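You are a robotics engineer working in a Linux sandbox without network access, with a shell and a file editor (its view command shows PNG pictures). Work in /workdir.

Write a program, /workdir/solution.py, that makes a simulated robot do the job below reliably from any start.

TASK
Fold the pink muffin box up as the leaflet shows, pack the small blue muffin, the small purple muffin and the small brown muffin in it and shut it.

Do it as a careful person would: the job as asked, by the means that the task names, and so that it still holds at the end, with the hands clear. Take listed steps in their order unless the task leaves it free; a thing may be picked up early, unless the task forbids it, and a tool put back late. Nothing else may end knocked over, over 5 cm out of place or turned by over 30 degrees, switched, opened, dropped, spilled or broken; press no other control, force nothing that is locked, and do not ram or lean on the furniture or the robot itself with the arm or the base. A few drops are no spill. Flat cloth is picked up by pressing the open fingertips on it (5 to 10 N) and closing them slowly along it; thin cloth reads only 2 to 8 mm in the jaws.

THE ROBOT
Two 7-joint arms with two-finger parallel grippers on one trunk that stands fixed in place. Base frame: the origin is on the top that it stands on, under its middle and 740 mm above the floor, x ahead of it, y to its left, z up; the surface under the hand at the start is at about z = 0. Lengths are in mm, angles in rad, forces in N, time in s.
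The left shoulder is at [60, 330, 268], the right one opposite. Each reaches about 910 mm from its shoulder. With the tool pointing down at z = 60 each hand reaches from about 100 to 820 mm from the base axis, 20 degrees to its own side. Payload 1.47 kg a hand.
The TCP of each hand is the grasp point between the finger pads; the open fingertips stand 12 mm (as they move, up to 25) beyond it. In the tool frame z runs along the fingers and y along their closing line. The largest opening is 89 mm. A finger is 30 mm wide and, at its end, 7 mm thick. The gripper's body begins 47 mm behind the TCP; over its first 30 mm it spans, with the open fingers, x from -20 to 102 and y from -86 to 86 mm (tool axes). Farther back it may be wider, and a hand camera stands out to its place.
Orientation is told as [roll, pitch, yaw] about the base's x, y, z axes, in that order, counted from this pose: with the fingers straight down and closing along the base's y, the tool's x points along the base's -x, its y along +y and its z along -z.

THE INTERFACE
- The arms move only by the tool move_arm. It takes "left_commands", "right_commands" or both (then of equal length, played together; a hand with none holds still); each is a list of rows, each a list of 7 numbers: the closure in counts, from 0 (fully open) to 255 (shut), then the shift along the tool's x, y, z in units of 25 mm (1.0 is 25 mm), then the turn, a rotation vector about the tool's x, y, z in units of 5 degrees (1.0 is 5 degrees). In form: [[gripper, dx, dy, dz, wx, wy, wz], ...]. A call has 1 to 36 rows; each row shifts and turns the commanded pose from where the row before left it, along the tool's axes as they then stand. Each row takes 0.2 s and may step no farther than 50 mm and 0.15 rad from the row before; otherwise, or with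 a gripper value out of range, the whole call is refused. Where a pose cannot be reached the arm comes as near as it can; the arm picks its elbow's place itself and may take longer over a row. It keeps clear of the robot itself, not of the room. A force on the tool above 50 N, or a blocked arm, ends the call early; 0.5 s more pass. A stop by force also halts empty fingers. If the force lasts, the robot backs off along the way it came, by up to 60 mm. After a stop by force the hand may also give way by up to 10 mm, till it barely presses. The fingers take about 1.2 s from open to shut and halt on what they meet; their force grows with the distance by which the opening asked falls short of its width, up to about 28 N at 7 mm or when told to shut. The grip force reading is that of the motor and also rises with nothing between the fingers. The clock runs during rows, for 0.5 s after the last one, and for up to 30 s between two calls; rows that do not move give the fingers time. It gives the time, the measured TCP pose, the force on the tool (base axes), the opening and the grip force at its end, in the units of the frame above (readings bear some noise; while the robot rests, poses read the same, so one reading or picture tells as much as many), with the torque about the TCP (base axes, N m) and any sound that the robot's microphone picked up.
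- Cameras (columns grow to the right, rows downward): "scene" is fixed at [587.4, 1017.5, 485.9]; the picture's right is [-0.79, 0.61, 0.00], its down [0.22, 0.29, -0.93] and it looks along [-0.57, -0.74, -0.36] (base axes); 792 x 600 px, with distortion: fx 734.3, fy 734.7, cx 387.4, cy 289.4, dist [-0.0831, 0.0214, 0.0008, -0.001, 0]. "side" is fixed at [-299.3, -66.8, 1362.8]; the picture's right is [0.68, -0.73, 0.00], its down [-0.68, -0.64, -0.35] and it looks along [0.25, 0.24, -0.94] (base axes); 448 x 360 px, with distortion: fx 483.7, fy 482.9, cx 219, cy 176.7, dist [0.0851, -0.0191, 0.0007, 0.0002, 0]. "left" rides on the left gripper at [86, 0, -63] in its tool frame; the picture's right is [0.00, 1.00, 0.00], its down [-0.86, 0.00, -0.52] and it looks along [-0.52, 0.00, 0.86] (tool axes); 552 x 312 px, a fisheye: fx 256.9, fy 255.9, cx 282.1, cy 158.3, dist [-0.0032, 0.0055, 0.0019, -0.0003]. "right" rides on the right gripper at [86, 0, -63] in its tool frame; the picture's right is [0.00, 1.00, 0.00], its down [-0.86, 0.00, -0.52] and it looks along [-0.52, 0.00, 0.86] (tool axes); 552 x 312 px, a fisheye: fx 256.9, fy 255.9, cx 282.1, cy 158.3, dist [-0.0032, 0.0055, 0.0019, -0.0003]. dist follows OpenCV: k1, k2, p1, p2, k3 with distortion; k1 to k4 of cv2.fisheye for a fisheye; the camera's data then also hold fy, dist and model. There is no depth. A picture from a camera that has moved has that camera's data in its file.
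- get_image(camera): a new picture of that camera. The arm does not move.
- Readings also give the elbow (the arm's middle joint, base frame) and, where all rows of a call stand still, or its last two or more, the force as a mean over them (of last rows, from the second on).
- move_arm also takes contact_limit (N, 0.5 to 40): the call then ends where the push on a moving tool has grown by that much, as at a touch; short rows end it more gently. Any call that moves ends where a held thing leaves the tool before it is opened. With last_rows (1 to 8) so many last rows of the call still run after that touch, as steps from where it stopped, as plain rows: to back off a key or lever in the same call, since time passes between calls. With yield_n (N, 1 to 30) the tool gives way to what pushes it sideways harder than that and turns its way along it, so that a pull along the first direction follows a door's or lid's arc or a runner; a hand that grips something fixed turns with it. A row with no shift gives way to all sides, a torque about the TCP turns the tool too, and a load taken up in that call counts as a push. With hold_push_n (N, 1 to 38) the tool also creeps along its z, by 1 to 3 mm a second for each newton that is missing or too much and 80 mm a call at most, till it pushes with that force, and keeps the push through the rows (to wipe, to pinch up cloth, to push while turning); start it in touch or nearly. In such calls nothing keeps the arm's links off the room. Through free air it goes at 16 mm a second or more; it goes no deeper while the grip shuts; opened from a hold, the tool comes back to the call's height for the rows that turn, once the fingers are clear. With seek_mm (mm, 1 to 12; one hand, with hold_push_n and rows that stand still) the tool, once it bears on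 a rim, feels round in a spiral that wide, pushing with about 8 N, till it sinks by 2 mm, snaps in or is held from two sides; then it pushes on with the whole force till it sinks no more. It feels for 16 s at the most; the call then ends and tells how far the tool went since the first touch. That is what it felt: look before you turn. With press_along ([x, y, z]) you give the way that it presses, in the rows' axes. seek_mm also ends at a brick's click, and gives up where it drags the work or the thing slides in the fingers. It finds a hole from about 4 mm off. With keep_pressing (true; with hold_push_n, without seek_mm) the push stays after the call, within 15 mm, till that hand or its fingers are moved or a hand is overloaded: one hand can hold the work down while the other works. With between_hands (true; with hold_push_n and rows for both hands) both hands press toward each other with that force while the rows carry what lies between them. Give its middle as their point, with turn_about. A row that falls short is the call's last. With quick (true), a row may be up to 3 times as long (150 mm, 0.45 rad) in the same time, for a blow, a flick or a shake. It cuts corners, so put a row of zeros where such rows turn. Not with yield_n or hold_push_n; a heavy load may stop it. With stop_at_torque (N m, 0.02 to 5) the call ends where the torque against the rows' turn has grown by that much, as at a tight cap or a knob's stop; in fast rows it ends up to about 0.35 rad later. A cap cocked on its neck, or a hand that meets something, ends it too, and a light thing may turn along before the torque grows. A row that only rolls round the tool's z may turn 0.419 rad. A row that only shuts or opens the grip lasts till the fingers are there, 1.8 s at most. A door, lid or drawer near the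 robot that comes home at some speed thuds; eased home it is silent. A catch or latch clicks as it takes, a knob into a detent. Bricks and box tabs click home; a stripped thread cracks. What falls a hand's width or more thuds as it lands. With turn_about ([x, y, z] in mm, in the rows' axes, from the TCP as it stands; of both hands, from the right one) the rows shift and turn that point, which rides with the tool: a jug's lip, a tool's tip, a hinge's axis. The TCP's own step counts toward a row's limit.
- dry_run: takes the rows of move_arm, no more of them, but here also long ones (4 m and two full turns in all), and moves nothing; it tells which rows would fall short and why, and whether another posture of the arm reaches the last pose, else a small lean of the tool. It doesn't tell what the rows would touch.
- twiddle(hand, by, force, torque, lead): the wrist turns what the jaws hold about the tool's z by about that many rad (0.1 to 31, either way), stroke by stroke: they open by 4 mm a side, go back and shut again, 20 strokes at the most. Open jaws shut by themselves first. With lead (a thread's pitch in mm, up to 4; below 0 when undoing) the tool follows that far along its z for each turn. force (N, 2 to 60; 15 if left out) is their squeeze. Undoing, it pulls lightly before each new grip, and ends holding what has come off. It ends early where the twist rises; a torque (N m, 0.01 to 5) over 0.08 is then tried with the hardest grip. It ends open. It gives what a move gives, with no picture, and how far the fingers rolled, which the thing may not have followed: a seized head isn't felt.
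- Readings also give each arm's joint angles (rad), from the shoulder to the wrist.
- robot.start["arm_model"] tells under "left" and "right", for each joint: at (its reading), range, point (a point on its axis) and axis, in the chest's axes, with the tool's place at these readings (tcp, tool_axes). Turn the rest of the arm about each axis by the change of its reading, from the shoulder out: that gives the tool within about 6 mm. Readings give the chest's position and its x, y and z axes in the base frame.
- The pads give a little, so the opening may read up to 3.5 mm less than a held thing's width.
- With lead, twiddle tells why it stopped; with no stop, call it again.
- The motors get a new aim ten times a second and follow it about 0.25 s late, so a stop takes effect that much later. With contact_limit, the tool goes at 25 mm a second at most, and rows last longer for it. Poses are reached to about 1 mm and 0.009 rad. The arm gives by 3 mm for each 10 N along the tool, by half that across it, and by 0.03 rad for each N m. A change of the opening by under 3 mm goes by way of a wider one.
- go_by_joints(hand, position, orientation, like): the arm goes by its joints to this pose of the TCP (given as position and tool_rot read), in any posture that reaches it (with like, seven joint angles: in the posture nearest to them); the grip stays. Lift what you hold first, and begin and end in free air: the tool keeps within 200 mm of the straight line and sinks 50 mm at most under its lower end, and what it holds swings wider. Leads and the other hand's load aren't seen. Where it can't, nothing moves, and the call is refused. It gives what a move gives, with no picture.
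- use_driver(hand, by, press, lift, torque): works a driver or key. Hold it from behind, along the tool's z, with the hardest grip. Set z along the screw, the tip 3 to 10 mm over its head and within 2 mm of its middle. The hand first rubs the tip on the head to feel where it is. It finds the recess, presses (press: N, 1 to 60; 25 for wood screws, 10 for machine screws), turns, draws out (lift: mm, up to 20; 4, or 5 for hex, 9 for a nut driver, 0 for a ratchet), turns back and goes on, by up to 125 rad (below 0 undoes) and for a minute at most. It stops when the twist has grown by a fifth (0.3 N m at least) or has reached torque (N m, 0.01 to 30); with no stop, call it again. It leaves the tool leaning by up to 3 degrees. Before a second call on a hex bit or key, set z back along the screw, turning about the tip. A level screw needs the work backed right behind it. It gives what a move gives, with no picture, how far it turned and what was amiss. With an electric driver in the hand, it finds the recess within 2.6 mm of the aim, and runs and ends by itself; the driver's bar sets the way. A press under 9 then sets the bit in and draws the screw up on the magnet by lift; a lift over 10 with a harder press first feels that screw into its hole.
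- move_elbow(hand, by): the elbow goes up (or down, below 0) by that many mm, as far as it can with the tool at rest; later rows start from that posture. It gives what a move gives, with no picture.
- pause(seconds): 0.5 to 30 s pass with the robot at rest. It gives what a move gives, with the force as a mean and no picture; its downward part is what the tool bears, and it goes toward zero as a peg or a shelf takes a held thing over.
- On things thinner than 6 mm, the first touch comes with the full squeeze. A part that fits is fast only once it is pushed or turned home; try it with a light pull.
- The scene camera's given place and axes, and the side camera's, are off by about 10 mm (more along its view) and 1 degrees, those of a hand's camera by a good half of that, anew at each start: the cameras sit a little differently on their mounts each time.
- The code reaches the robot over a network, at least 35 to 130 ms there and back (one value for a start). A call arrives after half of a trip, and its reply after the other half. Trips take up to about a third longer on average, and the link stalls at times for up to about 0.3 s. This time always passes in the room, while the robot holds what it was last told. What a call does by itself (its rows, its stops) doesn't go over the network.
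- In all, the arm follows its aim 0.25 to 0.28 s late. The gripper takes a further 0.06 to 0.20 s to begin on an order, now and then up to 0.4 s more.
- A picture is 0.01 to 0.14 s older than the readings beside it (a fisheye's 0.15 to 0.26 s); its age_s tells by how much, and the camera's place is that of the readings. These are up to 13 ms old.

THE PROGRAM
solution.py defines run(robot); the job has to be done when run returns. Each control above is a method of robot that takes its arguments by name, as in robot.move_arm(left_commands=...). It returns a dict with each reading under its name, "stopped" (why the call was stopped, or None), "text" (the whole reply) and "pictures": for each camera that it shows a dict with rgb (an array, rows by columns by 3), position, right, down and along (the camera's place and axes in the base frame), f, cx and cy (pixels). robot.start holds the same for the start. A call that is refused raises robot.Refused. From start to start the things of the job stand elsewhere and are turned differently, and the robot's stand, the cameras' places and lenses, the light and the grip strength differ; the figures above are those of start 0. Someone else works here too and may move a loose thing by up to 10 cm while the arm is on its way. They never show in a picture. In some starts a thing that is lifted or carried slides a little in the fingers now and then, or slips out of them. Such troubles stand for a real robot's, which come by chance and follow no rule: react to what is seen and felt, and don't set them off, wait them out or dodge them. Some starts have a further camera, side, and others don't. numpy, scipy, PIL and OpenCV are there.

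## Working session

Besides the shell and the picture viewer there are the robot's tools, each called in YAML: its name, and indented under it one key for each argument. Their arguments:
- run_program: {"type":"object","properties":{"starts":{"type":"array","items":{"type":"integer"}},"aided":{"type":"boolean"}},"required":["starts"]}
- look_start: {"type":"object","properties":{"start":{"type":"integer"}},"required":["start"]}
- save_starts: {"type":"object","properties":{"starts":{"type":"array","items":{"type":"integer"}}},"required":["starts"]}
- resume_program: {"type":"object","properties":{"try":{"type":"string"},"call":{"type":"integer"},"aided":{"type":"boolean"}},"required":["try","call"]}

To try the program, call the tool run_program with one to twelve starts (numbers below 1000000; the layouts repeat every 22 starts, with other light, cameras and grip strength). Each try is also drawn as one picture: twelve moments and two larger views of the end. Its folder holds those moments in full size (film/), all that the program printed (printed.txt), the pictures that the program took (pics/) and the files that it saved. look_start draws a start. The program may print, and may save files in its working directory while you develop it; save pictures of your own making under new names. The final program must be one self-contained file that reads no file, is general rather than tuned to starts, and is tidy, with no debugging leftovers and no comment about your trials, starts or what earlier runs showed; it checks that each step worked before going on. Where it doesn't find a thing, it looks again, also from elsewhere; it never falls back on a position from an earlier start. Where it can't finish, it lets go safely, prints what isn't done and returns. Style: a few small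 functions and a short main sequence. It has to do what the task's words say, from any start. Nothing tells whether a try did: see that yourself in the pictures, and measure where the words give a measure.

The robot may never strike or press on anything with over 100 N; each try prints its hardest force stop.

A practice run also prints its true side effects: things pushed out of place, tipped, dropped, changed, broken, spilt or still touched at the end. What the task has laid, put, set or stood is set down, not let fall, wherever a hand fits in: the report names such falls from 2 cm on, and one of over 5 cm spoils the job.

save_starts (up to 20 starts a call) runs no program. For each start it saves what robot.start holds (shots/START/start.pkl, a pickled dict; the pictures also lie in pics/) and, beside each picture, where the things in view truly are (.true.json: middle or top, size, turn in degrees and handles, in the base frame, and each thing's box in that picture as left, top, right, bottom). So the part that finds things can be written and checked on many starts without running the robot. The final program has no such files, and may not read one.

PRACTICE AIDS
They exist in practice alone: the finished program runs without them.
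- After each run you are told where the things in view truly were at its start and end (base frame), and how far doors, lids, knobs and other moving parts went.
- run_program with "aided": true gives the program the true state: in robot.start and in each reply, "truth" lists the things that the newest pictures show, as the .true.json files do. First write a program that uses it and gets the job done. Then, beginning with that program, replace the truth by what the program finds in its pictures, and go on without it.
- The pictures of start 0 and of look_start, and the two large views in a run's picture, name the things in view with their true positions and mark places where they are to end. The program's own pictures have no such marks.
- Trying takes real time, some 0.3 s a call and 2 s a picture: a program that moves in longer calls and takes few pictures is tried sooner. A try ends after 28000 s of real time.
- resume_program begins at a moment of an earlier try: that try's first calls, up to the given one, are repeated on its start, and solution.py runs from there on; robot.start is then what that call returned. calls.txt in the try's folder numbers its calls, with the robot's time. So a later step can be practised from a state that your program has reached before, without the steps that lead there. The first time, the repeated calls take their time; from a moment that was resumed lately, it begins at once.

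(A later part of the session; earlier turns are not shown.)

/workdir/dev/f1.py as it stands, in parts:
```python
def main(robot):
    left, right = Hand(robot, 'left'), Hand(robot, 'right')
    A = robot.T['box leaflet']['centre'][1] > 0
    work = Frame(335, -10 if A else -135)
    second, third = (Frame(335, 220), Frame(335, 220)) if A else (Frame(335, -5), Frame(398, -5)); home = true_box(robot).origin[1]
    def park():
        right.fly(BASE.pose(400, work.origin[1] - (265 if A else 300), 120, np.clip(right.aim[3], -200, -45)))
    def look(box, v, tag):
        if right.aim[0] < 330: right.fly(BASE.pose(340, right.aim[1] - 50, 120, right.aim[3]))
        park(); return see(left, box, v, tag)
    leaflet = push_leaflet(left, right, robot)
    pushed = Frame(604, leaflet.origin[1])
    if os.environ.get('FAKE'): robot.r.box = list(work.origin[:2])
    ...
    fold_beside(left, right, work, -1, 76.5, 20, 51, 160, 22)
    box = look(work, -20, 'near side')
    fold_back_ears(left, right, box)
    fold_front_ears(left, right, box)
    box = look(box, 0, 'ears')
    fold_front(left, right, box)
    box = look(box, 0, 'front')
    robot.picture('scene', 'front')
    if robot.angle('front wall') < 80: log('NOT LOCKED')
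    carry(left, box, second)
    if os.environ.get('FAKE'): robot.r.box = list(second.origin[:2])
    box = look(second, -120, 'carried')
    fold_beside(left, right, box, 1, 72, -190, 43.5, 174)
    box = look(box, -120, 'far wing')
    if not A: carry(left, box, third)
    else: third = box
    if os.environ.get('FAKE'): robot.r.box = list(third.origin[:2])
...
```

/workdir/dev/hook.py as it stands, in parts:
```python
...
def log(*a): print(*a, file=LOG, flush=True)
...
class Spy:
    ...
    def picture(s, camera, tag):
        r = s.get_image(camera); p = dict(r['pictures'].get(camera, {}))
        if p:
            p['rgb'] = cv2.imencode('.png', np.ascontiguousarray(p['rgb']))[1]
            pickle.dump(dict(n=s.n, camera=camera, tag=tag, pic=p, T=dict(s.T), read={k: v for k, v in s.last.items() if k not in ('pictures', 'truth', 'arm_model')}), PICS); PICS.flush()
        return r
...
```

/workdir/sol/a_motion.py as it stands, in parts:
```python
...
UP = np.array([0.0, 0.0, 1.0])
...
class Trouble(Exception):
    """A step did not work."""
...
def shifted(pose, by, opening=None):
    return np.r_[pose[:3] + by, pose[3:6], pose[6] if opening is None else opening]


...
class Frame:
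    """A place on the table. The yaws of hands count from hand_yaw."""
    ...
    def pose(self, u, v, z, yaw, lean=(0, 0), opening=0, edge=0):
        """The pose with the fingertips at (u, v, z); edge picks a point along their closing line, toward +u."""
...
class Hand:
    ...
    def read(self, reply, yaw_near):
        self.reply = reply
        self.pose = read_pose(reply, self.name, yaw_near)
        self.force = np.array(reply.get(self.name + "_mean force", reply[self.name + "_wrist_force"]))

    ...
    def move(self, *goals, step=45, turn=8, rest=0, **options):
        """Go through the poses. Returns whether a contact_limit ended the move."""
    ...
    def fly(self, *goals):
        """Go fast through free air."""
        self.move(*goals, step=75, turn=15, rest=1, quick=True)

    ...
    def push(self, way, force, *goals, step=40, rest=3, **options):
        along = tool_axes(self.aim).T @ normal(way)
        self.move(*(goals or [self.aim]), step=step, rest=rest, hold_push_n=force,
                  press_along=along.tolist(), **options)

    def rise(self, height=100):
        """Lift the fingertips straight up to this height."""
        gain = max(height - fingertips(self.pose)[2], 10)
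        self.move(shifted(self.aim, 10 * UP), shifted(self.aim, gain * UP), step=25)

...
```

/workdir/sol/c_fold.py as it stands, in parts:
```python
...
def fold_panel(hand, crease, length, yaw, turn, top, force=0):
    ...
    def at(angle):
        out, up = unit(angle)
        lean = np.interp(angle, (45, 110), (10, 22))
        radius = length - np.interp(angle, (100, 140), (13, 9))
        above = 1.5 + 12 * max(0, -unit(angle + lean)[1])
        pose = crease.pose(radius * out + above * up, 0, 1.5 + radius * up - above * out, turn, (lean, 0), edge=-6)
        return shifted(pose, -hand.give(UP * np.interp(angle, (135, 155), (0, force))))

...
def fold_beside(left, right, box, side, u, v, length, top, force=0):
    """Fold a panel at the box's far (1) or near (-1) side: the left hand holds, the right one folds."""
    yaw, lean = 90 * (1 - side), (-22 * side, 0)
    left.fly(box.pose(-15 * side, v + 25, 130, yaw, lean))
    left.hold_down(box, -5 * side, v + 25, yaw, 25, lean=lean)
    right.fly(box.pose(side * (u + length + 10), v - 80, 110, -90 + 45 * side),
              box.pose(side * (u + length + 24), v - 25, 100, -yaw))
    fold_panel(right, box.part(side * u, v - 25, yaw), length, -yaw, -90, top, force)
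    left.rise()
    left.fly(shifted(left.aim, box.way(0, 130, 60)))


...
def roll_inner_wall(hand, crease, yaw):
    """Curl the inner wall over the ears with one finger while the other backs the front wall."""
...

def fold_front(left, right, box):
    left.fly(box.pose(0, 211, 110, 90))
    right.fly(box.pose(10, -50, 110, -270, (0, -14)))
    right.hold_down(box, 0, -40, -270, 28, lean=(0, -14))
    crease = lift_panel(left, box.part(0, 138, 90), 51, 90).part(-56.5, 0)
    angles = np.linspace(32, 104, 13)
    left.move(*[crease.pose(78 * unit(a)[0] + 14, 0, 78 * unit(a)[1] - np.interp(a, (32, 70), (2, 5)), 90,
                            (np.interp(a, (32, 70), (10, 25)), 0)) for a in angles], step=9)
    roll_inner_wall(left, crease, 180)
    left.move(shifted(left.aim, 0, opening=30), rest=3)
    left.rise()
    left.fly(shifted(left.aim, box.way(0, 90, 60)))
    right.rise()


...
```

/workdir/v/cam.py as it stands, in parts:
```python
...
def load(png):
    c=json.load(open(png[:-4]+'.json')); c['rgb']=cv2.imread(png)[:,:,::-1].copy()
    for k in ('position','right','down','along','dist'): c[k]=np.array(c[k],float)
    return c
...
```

```bash
cd /workdir; for r in 027 028 029 030 031 032 033; do echo == $r; ls runs/${r}_start0 | tr '\n' ' '; grep -h -i -E "sound|click|hear" runs/${r}_start0/{log.txt,printed.txt,calls.txt} 2>/dev/null | head -3; done; grep -l -E "wall top|WT" runs/*/printed.txt runs/*/log.txt 2>/dev/null | tr '\n' ' '; python3 - <<'E'
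import pickle,glob
for f in sorted(glob.glob('/workdir/runs/*/rec.pkl')):
    fh=open(f,'rb'); keys=set(); mx=None
    try:
        while 1:
            x=pickle.load(fh); n,r=x[0],x[-1]
            if not isinstance(r,dict): continue
            if 'sound' in r or 'click' in r.get('text',''): print(f,n,r.get('sound'))
            T={t['name']:t for t in r.get('truth',[])}
            g=lambda k: T.get('pink muffin box '+k,{}).get('now',0)
            if g('wall top')+g('inner wall')>150: print(f[14:24],n,'FW %.0f WT %.0f IW %.0f'%(g('front wall'),g('wall top'),g('inner wall')))
    except EOFError: pass
E
```

```text
== 027
calls.txt film film.png log.txt pics printed.txt rec.pkl solution.py == 028
calls.txt film film.png log.txt pics printed.txt rec.pkl solution.py == 029
calls.txt film film.png log.txt pics printed.txt rec.pkl solution.py == 030
calls.txt film film.png log.txt pics printed.txt rec.pkl solution.py == 031
calls.txt film film.png log.txt pics printed.txt rec.pkl solution.py == 032
calls.txt film film.png log.txt pics printed.txt rec.pkl solution.py == 033
calls.txt film film.png log.txt pics printed.txt rec.pkl solution.py runs/003_start0/printed.txt runs/023_start0/log.txt runs/026_start0/log.txt runs/027_start0/log.txt runs/028_start0/log.txt runs/029_start0/log.txt runs/047_start0/log.txt 023_start0 50 FW -0 WT 9 IW 144
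023_start0 51 FW -0 WT 10 IW 155
027_start0 22 FW 90 WT 33 IW 126
027_start0 23 FW 90 WT 47 IW 124
027_start0 24 FW 90 WT 48 IW 124
027_start0 25 FW 90 WT 49 IW 124
027_start0 26 FW 90 WT 58 IW 121
027_start0 27 FW 89 WT 40 IW 116
028_start0 36 FW 90 WT 35 IW 125
028_start0 37 FW 91 WT 53 IW 123
028_start0 38 FW 90 WT 58 IW 121
028_start0 39 FW 90 WT 59 IW 121
029_start0 1 FW 90 WT 58 IW 121
029_start0 2 FW 90 WT 60 IW 120
029_start0 3 FW 90 WT 60 IW 119
029_start0 4 FW 90 WT 61 IW 119
029_start0 5 FW 90 WT 61 IW 119
029_start0 6 FW 90 WT 61 IW 119
029_start0 7 FW 90 WT 61 IW 119
029_start0 8 FW 90 WT 61 IW 119
029_start0 9 FW 90 WT 61 IW 119
029_start0 10 FW 90 WT 61 IW 119
```

```bash
cd /workdir; sed -n '/^def lock_tabs/,/^def carry/p' runs/047_start0/solution.py | head -50; for r in 027 028 029; do cut -c1-190 runs/${r}_start0/log.txt | tail -14; done
```

```text
def lock_tabs(left, right, box):
    left.move(shifted(left.aim, 0, opening=8), rest=3)
    right.move(box.pose(0, -100, 125, -225), box.pose(-20, -110, 125, -160), box.pose(-50, -110, 125, -90),
               box.pose(-65, 20, 110, -90, (-28, 0)), box.pose(-55, 78, 85, -90, (-28, 0)),
               box.pose(-55, 78, 66, -90, (-28, 0)))
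    for force in (15, 25, 37):
        right.push(-UP, force, rest=5, keep_pressing=True)
    left.move(shifted(left.aim, 0, opening=0), rest=4)
    left.move(shifted(left.aim, 0, opening=30), rest=4)
    right.rise()
    right.move(box.pose(-65, 20, 110, -90, (-28, 0)), box.pose(0, -100, 130, -90))
    left.rise()



# ================= dev instrumentation =================
import pickle, sys, os
np.set_printoptions(precision=1, suppress=True, linewidth=200)
Rot = Rotation; tipz = tip_reach; HANDS = ('left', 'right')
LOG = open('log.txt', 'w'); REC = open('rec.pkl', 'wb')
def log(*a): print(*a, file=LOG, flush=True)
SHORT = {'back wall':'BW','front wall':'FW','inner wall':'IW','wall top':'WT','left back ear':'LBE','left front ear':'LFE','left side':'LS','right back ear':'RBE','right front ear':'RFE','right side':'RS','lid':'LID','lid flap':'FL','left lid wing':'LW','right lid wing':'RW'}
def truth(r): return {t['name'].replace('pink muffin box', 'B').strip(): t for t in r.get('truth', [])}
def rpy2R(r): return Rot.from_euler('xyz', r).as_matrix() @ TOOL_DOWN
def R2rpy(R): return Rot.from_matrix(R @ TOOL_DOWN).as_euler('xyz')
class Spy:
    Refused = None
    def __init__(s, robot):
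        s.r = robot; s.start = s.last = robot.start; s.n = 0; s.Refused = robot.Refused; s.seen = {}; s.T = truth(s.last); s.check = True
        m = robot.start.get('arm_model') or pickle.load(open('/workdir/shots/0/start.pkl', 'rb'))['arm_model']
        s.arms = {h: Arm(h, m[h]) for h in HANDS}
    def state(s, r):
        T = truth(r); s.T.update(T); b = T.get('B'); S = {}
        if b: S['B'] = '(%.0f,%.0f y%.1f%s)' % (*b['centre'][:2], b['yaw'] % 360 - 180, ' t%.0f' % b['tilt'] if b['tilt'] > 1 else '')
        for n, t in sorted(T.items()):
            if 'now' in t: S[SHORT.get(n[2:], n)] = '%.0f' % (t['now'] if abs(t['now']) > 1.5 else 0); s.seen.setdefault(SHORT.get(n[2:], n), '0')
            elif 'small' in n: S[n.split()[1][:2]] = '(%.0f,%.0f,%.0f%s)' % (*t['centre'], ' t%.0f' % t['tilt'] if t['tilt'] > 4 else '')
            elif 'leaflet' in n: S['leaf'] = '(%.0f,%.0f y%.0f%s)' % (*t['centre'][:2], t['yaw'], ' t%.0f' % t['tilt'] if t['tilt'] > 1 else '')
        out = ' '.join(k + v for k, v in S.items() if s.seen.get(k) != v); s.seen.update(S); return out
    def tag(s):
        f = sys._getframe(2)
        while f and (f.f_code.co_name in ('play', 'move', 'feel', 'push', 'press', 'move_arm', 'get_image', 'done', 'move_both', 'picture')): f = f.f_back
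        return f.f_code.co_name
    def done(s, r, what):
        s.n += 1; s.last = r if 'left_position' in r else s.last
        pickle.dump((s.n, {k: v for k, v in r.items() if k != 'pictures'}), REC); REC.flush()
        st = (r.get('stopped') or '').replace('the force on the tool changed by as much as was asked', 'TOUCH').replace('stopped in ', '').split('; the comm')[0].replace(' (right hand)', '').replace(' (left hand)', '').replace('the held thing left the tool', 'LEFT')
        extra = ' '.join(l for l in r.get('text', '').split('\n') if 'sound' in l or 'short by' in l or 'hear' in l or 'leant' in l or 'click' in l or 'thud' in l)
        log(' '.join(('#%d %s %s %s | %s %s' % (s.n, s.tag(), what, st, s.state(r), extra)).split()))
        return r
#25 pic left B(336,19,1 y-4 t0) FW 90 IW 124 LBE 89 LFE 90 LS 87 RBE 91 RFE 90 RS 87 WT 49
#26 down L[343 97 52] e[ 2.2 1.6 11.5] F[-2.5 6.7 18.3] w9.1 | B(336,19,1 y-4 t0) FW 90 IW 121 LBE 89 LFE 90 LS 88 RBE 91 RFE 90 RS 88 WT 58
  GAP 18 [345.6  25.1 108.4   0. ] [340.9   8.  103.    0. ] row 0
#27 open L[343 97 52] e[ 2.1 1.5 11.8] F[-0.1 -1. 1.1] w30.5 | B(336,19,1 y-4 t0) FW 89 IW 116 LBE 89 LFE 90 LS 88 RBE 91 RFE 90 RS 88 WT 40
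#28 up L[339 96 127] e[-1.8 0.7 -8.4] F[-0.2 -0.4 -0.6] w30.0 | B(336,19,1 y-4 t0) FW 52 IW 85 LBE 89 LFE 85 LS 84 RBE 91 RFE 88 RS 85 WT 28
  GAP 17 [343.1  26.5 182.6   0. ] [341.2   9.5 184.4   0. ] row 4
#29 unhold R[331 -22 33] e[ -2.1 -0.4 -109. ] F[-0.1 0.4 1.1] w73.4 row 3R: the held thing left the tool | B(336,19,2 y-4 t0) FW 52 IW 85 LBE 89 LFE 85 LS 84 RBE 91 RFE 88 RS 85 WT 28
  GAP 17 [343.1  26.4 182.3   0. ] [341.2   9.5 184.4   0. ] row 4
#30 unhold R[332 -24 142] e[-1.4 -2.8 -0.2] F[0. 1. 0.6] w70.4 | B(336,19,2 y-4 t0) FW 52 IW 85 LBE 89 LFE 85 LS 84 RBE 91 RFE 88 RS 85 WT 28
  GAP 2 [226.2  12.2 195.9  40. ] [250.1 -22.9 197.9   0. ] row 5
#31 view L[308 69 66] e[10. -1.4 13.8] F[11.3 13.4 48.7] w31.7 row 9L: the force on the tool passed its limit at 53 N (the readings are from after the stop) | B(334,15,2 y-3 t0) FW 53 IW 92 
#32 pic scene B(334,15,2 y-3 t0) FW 52 IW 92 LBE 89 LFE 87 LS 90 RBE 91 RFE 91 RS 90 WT 30
#33 pic side B(334,15,2 y-3 t0) FW 50 IW 92 LBE 89 LFE 87 LS 90 RBE 91 RFE 89 RS 90 WT 30
ABORTED
#30 psi -25 L[371 98 76] F[-0.3 1.9 -0.3] w46.2 | B(340,18,1 y-4 t0) FW 89 IW 85 LBE 89 LFE 90 LS 83 RBE 91 RFE 92 RS 85
#31 psi 0 L[371 93 70] F[0.8 1.5 1.2] w44.1 | B(340,18,1 y-4 t0) FW 89 IW 86 LBE 89 LFE 90 LS 83 RBE 91 RFE 92 RS 85
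#32 psi 20 L[371 90 64] F[-0.2 2.4 2. ] w37.2 | B(340,18,1 y-4 t0) FW 90 IW 106 LBE 89 LFE 90 LS 83 RBE 91 RFE 92 RS 85 WT 3
#33 psi 40 L[370 88 61] F[-0.3 2.1 3.2] w30.9 | B(340,18,1 y-4 t0) FW 90 IW 121 LBE 89 LFE 90 LS 84 RBE 91 RFE 91 RS 85 WT 5
  GAP 23 [355.6  24.8 114.7   0. ] [356.8   4.9 102.7   0. ] row 2
#34 psi 55 L[370 88 59] e[ 0.1 -0.4 2.9] F[-2.2 0.9 7.3] w26.1 | B(340,18,1 y-4 t0) FW 90 IW 124 LBE 89 LFE 90 LS 85 RBE 91 RFE 90 RS 85 WT 14
  GAP 23 [355.7  26.2 111.    0. ] [356.8   4.9 102.7   0. ] row 0
#35 psi 70 L[371 89 58] e[ 0.5 -1.9 5.1] F[-4.9 -0.4 14.2] w21.1 | B(340,18,1 y-4 t0) FW 90 IW 127 LBE 89 LFE 90 LS 86 RBE 91 RFE 90 RS 86 WT 22
#36 psi 82 L[371 91 54] e[ 0.3 -3.1 4.4] F[-3.9 -2.7 10.9] w16.9 | B(340,18,1 y-4 t0) FW 90 IW 125 LBE 89 LFE 90 LS 87 RBE 91 RFE 90 RS 87 WT 35
#37 pinch L[371 94 51] e[0.9 0.3 5.7] F[-4. 4.5 17. ] w10.2 | B(341,18,1 y-4 t0) FW 91 IW 123 LBE 89 LFE 90 LS 87 RBE 91 RFE 90 RS 87 WT 53
#38 unhold R[334 -24 38] e[ -2.9 0.3 -94.6] F[0.8 1.3 0.8] w72.4 row 4R: the held thing left the tool | B(341,18,2 y-4 t0) FW 90 IW 121 LBE 89 LFE 90 LS 88 RBE 91 RFE 90 RS 88 WT 58
#39 unhold R[337 -25 131] F[-0.5 0.5 -0.4] w69.8 | B(341,18,2 y-4 t0) FW 90 IW 121 LBE 89 LFE 90 LS 88 RBE 91 RFE 90 RS 88 WT 59
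  GAP 2 [312.8 142.5 297.   58. ] [261.  135.8 267.6   0. ] row 6
ABORTED
#1 pic side B(342,17,2 y-4 t0) FW 90 IW 121 LBE 89 LFE 90 LS 88 RBE 91 RFE 90 RS 88 WT 58
#2 press L[375 92 51] e[ 2.6 -1.6 0.2] F[-3.9 2.7 17.9] w9.5 | B(345,15,2 y-4 t0) FW 90 IW 120 LBE 89 LFE 90 LS 88 RBE 91 RFE 90 RS 88 WT 60
#3 press L[376 91 48] e[0.1 0. 2.4] F[-7.1 5.6 27.9] w9.5 | B(345,15,2 y-4 t0) FW 90 IW 119 LBE 89 LFE 90 LS 88 RBE 91 RFE 90 RS 88 WT 60
#4 press L[378 91 36] e[ 1.1 0.9 -3.2] F[-4.9 6.4 30.7] w9.5 | B(345,15,2 y-4 t0) FW 90 IW 119 LBE 89 LFE 90 LS 88 RBE 91 RFE 90 RS 88 WT 61
#5 ease L[375 92 36] e[-4.1 1.8 9.2] F[ 1.3 -0.1 6.8] w9.5 | B(341,16,2 y-4 t0) FW 90 IW 119 LBE 89 LFE 90 LS 88 RBE 91 RFE 90 RS 88 WT 61
#6 over R[275 98 90] e[ 0.2 -2. 0.6] F[ 0.9 -0.4 0.3] w0.0 | B(341,16,2 y-4 t0) FW 90 IW 119 LBE 89 LFE 90 LS 88 RBE 91 RFE 90 RS 88 WT 61
#7 touch R[275 101 79] e[0.6 0.7 9.7] F[-0.7 1.1 1.1] w0.0 row 6R: TOUCH | B(341,16,2 y-4 t0) FW 90 IW 119 LBE 89 LFE 90 LS 88 RBE 91 RFE 90 RS 88 WT 61
#8 press R[275 101 78] F[-1.5 -1.1 8.4] w0.0 | B(341,16,2 y-4 t0) FW 90 IW 119 LBE 89 LFE 90 LS 88 RBE 91 RFE 90 RS 88 WT 61 right hand out of reach, approached as far as the arm can: row 1 
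#9 pic scene B(341,16,2 y-4 t0) FW 90 IW 119 LBE 89 LFE 90 LS 88 RBE 91 RFE 90 RS 88 WT 61
#10 pic side B(341,16,2 y-4 t0) FW 90 IW 119 LBE 89 LFE 90 LS 88 RBE 91 RFE 90 RS 88 WT 61
ABORTED
```

```bash
cd /workdir; python3 - <<'E'
s=open('sol/c_fold.py').read()
s=s.replace("lean = np.interp(angle, (45, 110), (10, 22))","lean = np.interp(angle, (60, 150), (10, 22))")
s=s.replace('''    roll_inner_wall(left, crease, 180)
''','''    roll_inner_wall(left, crease, 180)
    lock_tabs(left, right, box, crease)
''')
open('sol/c_fold.py','w').write(s)
s=open('dev/pre.py').read()
s+='''def lock_tabs(left, right, box, crease):
    robot = left.robot
    if robot.clicked: return
    left.move(shifted(left.aim, 0, opening=0), rest=4)
    if robot.clicked: return
    left.move(crease.pose(-3.2, 0, 6, 180, opening=14), rest=3)
    left.move(crease.pose(-3.2, 0, 32, 180, opening=14), step=5)
    left.move(crease.pose(-3.2, 0, 32, 180, opening=0), rest=4)
    left.move(crease.pose(-3.2, 0, 10, 180, opening=0), step=2, rest=2)
    if robot.clicked: return
    left.move(shifted(left.aim, 0, opening=8), rest=3)
    right.rise()
    right.move(box.pose(-65, 20, 110, -270, (-28, 0)), box.pose(-55, 78, 85, -270, (-28, 0)), box.pose(-55, 78, 66, -270, (-28, 0)))
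    for force in (15, 25, 37):
        right.push(-UP, force, rest=5, keep_pressing=True)
    left.move(shifted(left.aim, 0, opening=0), rest=4)
    robot.picture('scene', 'tabs')
    right.rise()
    right.move(box.pose(-65, 20, 110, -270, (-28, 0)), box.pose(0, -100, 130, -270))
'''
open('dev/pre.py','w').write(s)
s=open('dev/hook.py').read()
s=s.replace("s.check = True\n","s.check = True; s.clicked = False\n",1)
s=s.replace("        extra = ' '.join","        s.clicked |= 'click' in r.get('text', '')\n        extra = ' '.join")
open('dev/hook.py','w').write(s)
s=open('dev/f1.py').read()
s=s.replace("(Frame(335, 220), Frame(335, 220)) if A else (Frame(335, -5), Frame(398, -5))","(Frame(335, 228), Frame(335, 228)) if A else (Frame(335, 0), Frame(400, 0))").replace("265 if A","255 if A")
s=s.replace("    fold_front(left, right, box)\n","    robot.clicked = False\n    fold_front(left, right, box)\n")
s=s.replace("log('NOT LOCKED')","raise Trouble('NOT LOCKED')")
open('dev/f1.py','w').write(s)
E
dev/mk f1; (python3 dev/fake.py 1; python3 dev/fake.py 12) 2>&1 | grep -v -E "GAP (1[7-9]|20)|joint4': (0|-1|-2)\}|joint7': -[0-8]\}"| cut -c1-170 | tail -120
```

```text
time 483
  WARN right {'wall': -6} >> #72 park R[ 400. -265. 119.5] w8 |
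  GAP 2 [279.5 123.5 281.4  58. ] [238.7 103.  241.8   0. ] row 6 >> #133 lock_tabs R[280.3 68. 65.6] w8 |
  WARN right {'joint7': -42} >> #133 lock_tabs R[280.3 68. 65.6] w8 |
  GAP 2 [279.5 123.5 281.4  58. ] [238.7 103.  241.8   0. ] row 0 >> #134 lock_tabs R[280.3 68. 65.6] w8 F[0 
  WARN right {'joint7': -42} >> #134 lock_tabs R[280.3 68. 65.6] w8 F[0 
  GAP 2 [279.5 123.5 281.4  58. ] [238.7 103.  241.8   0. ] row 0 >> #135 lock_tabs R[280.3 68. 65.6] w8 F[ 0
  WARN right {'joint7': -41} >> #135 lock_tabs R[280.3 68. 65.6] w8 F[ 0
  GAP 2 [279.5 123.5 281.4  58. ] [238.7 103.  241.8   0. ] row 0 >> #136 lock_tabs R[280.3 68. 65.6] w8 F[ 0
  WARN right {'joint7': -41} >> #136 lock_tabs R[280.3 68. 65.6] w8 F[ 0
  GAP 3 [279.6 123.5 281.4  58. ] [238.7 103.  241.8   0. ] row 0 >> #137 lock_tabs L[335. 71.5 9.5] w8 |
  GAP -14 [279.5 123.5 281.4  58. ] [245.1 103.  264.    0. ] row 1 >> #139 rise R[280.3 68. 100. ] w8 |
  WARN right {'joint7': -39} >> #139 rise R[280.3 68. 100. ] w8 |
  GAP 4 [285.   53.5 119.6   0. ] [282.7  54.2 123.1   0. ] row 0 >> #140 lock_tabs R[ 335.2 -109.6 130.1] w8
  WARN right {'joint7': -35} >> #140 lock_tabs R[ 335.2 -109.6 130.1] w8
  WARN right {'wall': -10} >> #145 park R[ 400.1 -264.9 119.6] w8 |
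  WARN right {'wall': -3} >> #202 park R[ 400. -265. 119.5] w8 |
  WARN right {'wall': 0} >> #235 raise_back_wall R[335. -77. 12.7] w
  GAP 16 [335.  288.3 161.8   0. ] [335.  272.8 163.    0. ] row 2 >> #281 sweep_lid R[335. 249. 78.] w8 |
time 493
  WARN right {'column': -11} >> #56 fold_beside R[ 183.5 -140. 99.5] w8 
  WARN right {'joint4': -4} >> #68 fold_panel R[ 286.2 -144.1 10.6] w8 
  WARN right {'joint4': -3} >> #82 fold_ear R[ 262.7 -180.4 12. ] w11 |
  GAP 5 [285.  -71.9 119.6   0. ] [282.6 -71.  115.2   0. ] row 4 >> #135 lock_tabs R[280.3 -57. 65.6] w8 |
  WARN right {'joint7': -25} >> #135 lock_tabs R[280.3 -57. 65.6] w8 |
  GAP 5 [295.  -71.9 149.6   0. ] [291.5 -70.  153.2   0. ] row 0 >> #136 lock_tabs R[280.3 -57. 65.6] w8 F[0
  WARN right {'joint7': -38} >> #136 lock_tabs R[280.3 -57. 65.6] w8 F[0
  GAP 5 [295.  -71.9 149.6   0. ] [291.5 -70.  153.2   0. ] row 0 >> #137 lock_tabs R[280.3 -57. 65.6] w8 F[ 
  WARN right {'joint7': -39} >> #137 lock_tabs R[280.3 -57. 65.6] w8 F[ 
  GAP 5 [295.  -71.9 149.6   0. ] [291.5 -70.  153.2   0. ] row 0 >> #138 lock_tabs R[280.3 -57. 65.6] w8 F[ 
  WARN right {'joint7': -39} >> #138 lock_tabs R[280.3 -57. 65.6] w8 F[ 
  GAP 5 [295.  -71.9 149.6   0. ] [291.5 -70.  153.2   0. ] row 0 >> #139 lock_tabs L[335. -53.9 9.5] w8 |
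  GAP -1 [290.7   7.8 281.3  58. ] [245.2 -22.  264.    0. ] row 1 >> #141 rise R[280.3 -57. 100. ] w8 |
  WARN right {'joint7': -36} >> #141 rise R[280.3 -57. 100. ] w8 |
  GAP 4 [285.  -71.9 119.6   0. ] [282.8 -70.8 123.1   0. ] row 0 >> #142 lock_tabs R[ 335.3 -234.7 130. ] w8
  WARN right {'joint7': -27} >> #142 lock_tabs R[ 335.3 -234.7 130. ] w8
  WARN right {'joint4': -5, 'column': -6} >> #204 fold_panel R[ 354. -210. 7.2] w8 |
  WARN right {'joint4': -3} >> #205 fold_panel R[ 286. -210. 28.] w8 |
  GAP 16 [400.   60.3 161.8   0. ] [400.   44.8 163.    0. ] row 2 >> #289 sweep_lid R[400. 21. 78.] w8 |
```

```bash
cd /workdir; python3 - <<'E'
s=open('dev/pre.py').read()
a=s.index("    left.move(shifted(left.aim, 0, opening=8), rest=3)\n    right.rise()")
s=s[:a]+'''    left.move(shifted(left.aim, 0, opening=10), rest=3)
    left.move(crease.pose(-3.2, -5, 16, 180, (0, -20), opening=8), step=3, turn=3)
    right.rise()
    right.fly(box.pose(0, -100, 125, -225), box.pose(-20, -110, 125, -160), box.pose(-50, -110, 125, -90))
    right.move(box.pose(-65, 20, 110, -90, (-25, 0)), box.pose(-50, 78, 85, -90, (-25, 0)), box.pose(-50, 78, 66, -90, (-25, 0)))
    for force in (15, 25, 37):
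        right.push(-UP, force, rest=5, keep_pressing=True)
    left.move(shifted(left.aim, 0, opening=0), rest=4)
    robot.picture('scene', 'tabs')
    right.move(box.pose(-60, 78, 100, -90, (-25, 0)), box.pose(-65, 20, 110, -90, (-25, 0)), box.pose(0, -100, 130, -90))
'''
open('dev/pre.py','w').write(s)
E
dev/mk f1; (python3 dev/fake.py 1; python3 dev/fake.py 12) 2>&1 | grep -v -E "GAP (1[7-9]|20)|joint4': (0|-1|-2)\}|joint7': -[0-8]\}"| cut -c1-170 | tail -120
```

```text
time 486
  WARN right {'wall': -6} >> #72 park R[ 400. -265. 119.5] w8 |
  WARN right {'wall': -15} >> #134 lock_tabs R[ 285. -120. 124.5] w8 |
  WARN right {'wall': -5} >> #146 park R[ 400.1 -264.8 119.8] w8 |
  WARN right {'wall': -3} >> #203 park R[ 400. -265. 119.5] w8 |
  WARN right {'wall': 0} >> #236 raise_back_wall R[335. -77. 12.7] w
  GAP 16 [335.  288.3 161.8   0. ] [335.  272.8 163.    0. ] row 2 >> #282 sweep_lid R[335. 249. 78.] w8 |
time 495
  WARN right {'column': -11} >> #56 fold_beside R[ 183.5 -140. 99.5] w8 
  WARN right {'joint4': -4} >> #68 fold_panel R[ 286.2 -144.1 10.6] w8 
  WARN right {'joint4': -3} >> #82 fold_ear R[ 262.7 -180.4 12. ] w11 |
  WARN right {'joint4': -5, 'column': -6} >> #205 fold_panel R[ 354. -210. 7.2] w8 |
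  WARN right {'joint4': -3} >> #206 fold_panel R[ 286. -210. 28.] w8 |
  GAP 16 [400.   60.3 161.8   0. ] [400.   44.8 163.    0. ] row 2 >> #290 sweep_lid R[400. 21. 78.] w8 |
```

```bash
cd /workdir; sed -i 's/box.pose(0, -100, 125, -225), box.pose(-20, -110, 125, -160), box.pose(-50, -110, 125, -90)/box.pose(0, -75, 125, -225), box.pose(-20, -80, 125, -160), box.pose(-50, -80, 125, -90)/' dev/pre.py; sed -i 's/255 if A/238 if A/' dev/f1.py; sed -i 's/box.pose(side \* (u + length + 10), v - 80, 110/box.pose(side * (u + length - 15), v - 75, 110/' sol/c_fold.py; dev/mk f1; (python3 dev/fake.py 6; python3 dev/fake.py 5) 2>&1 | grep -v -E "GAP (1[7-9]|20)|joint4': (0|-1|-2)\}|joint7': -[0-8]\}"| cut -c1-170 | tail -120
```

```text
time 486
  WARN right {'wall': -1} >> #72 park R[ 400. -248. 119.5] w8 |
  WARN right {'wall': -1} >> #203 park R[ 400. -248. 119.5] w8 |
  WARN right {'wall': 0} >> #236 raise_back_wall R[335. -77. 12.7] w
  GAP 16 [335.  288.3 161.8   0. ] [335.  272.8 163.    0. ] row 2 >> #282 sweep_lid R[335. 249. 78.] w8 |
time 498
  WARN right {'joint4': -4} >> #68 fold_panel R[ 286.2 -144.1 10.6] w8 
  WARN right {'joint4': -3} >> #82 fold_ear R[ 262.7 -180.4 12. ] w11 |
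  WARN right {'joint4': -5, 'column': -6} >> #205 fold_panel R[ 354. -210. 7.2] w8 |
  WARN right {'joint4': -3} >> #206 fold_panel R[ 286. -210. 28.] w8 |
  WARN left {'pole': -18} >> #252 swing_to L[ 69. 122. 120.] w82 |
  WARN left {'pole': -18, 'joint4': -3} >> #254 pick_muffin L[ 69. 122. 16.] w82 |
  WARN left {'joint4': -3, 'pole': -9} >> #255 pick_muffin L[ 69.1 122. 16.9] w52 
  WARN left {'joint4': -2, 'pole': -9} >> #256 pick_muffin L[ 69.1 122. 101.9] w52
  GAP 16 [400.   60.3 161.8   0. ] [400.   44.8 163.    0. ] row 2 >> #290 sweep_lid R[400. 21. 78.] w8 |
```

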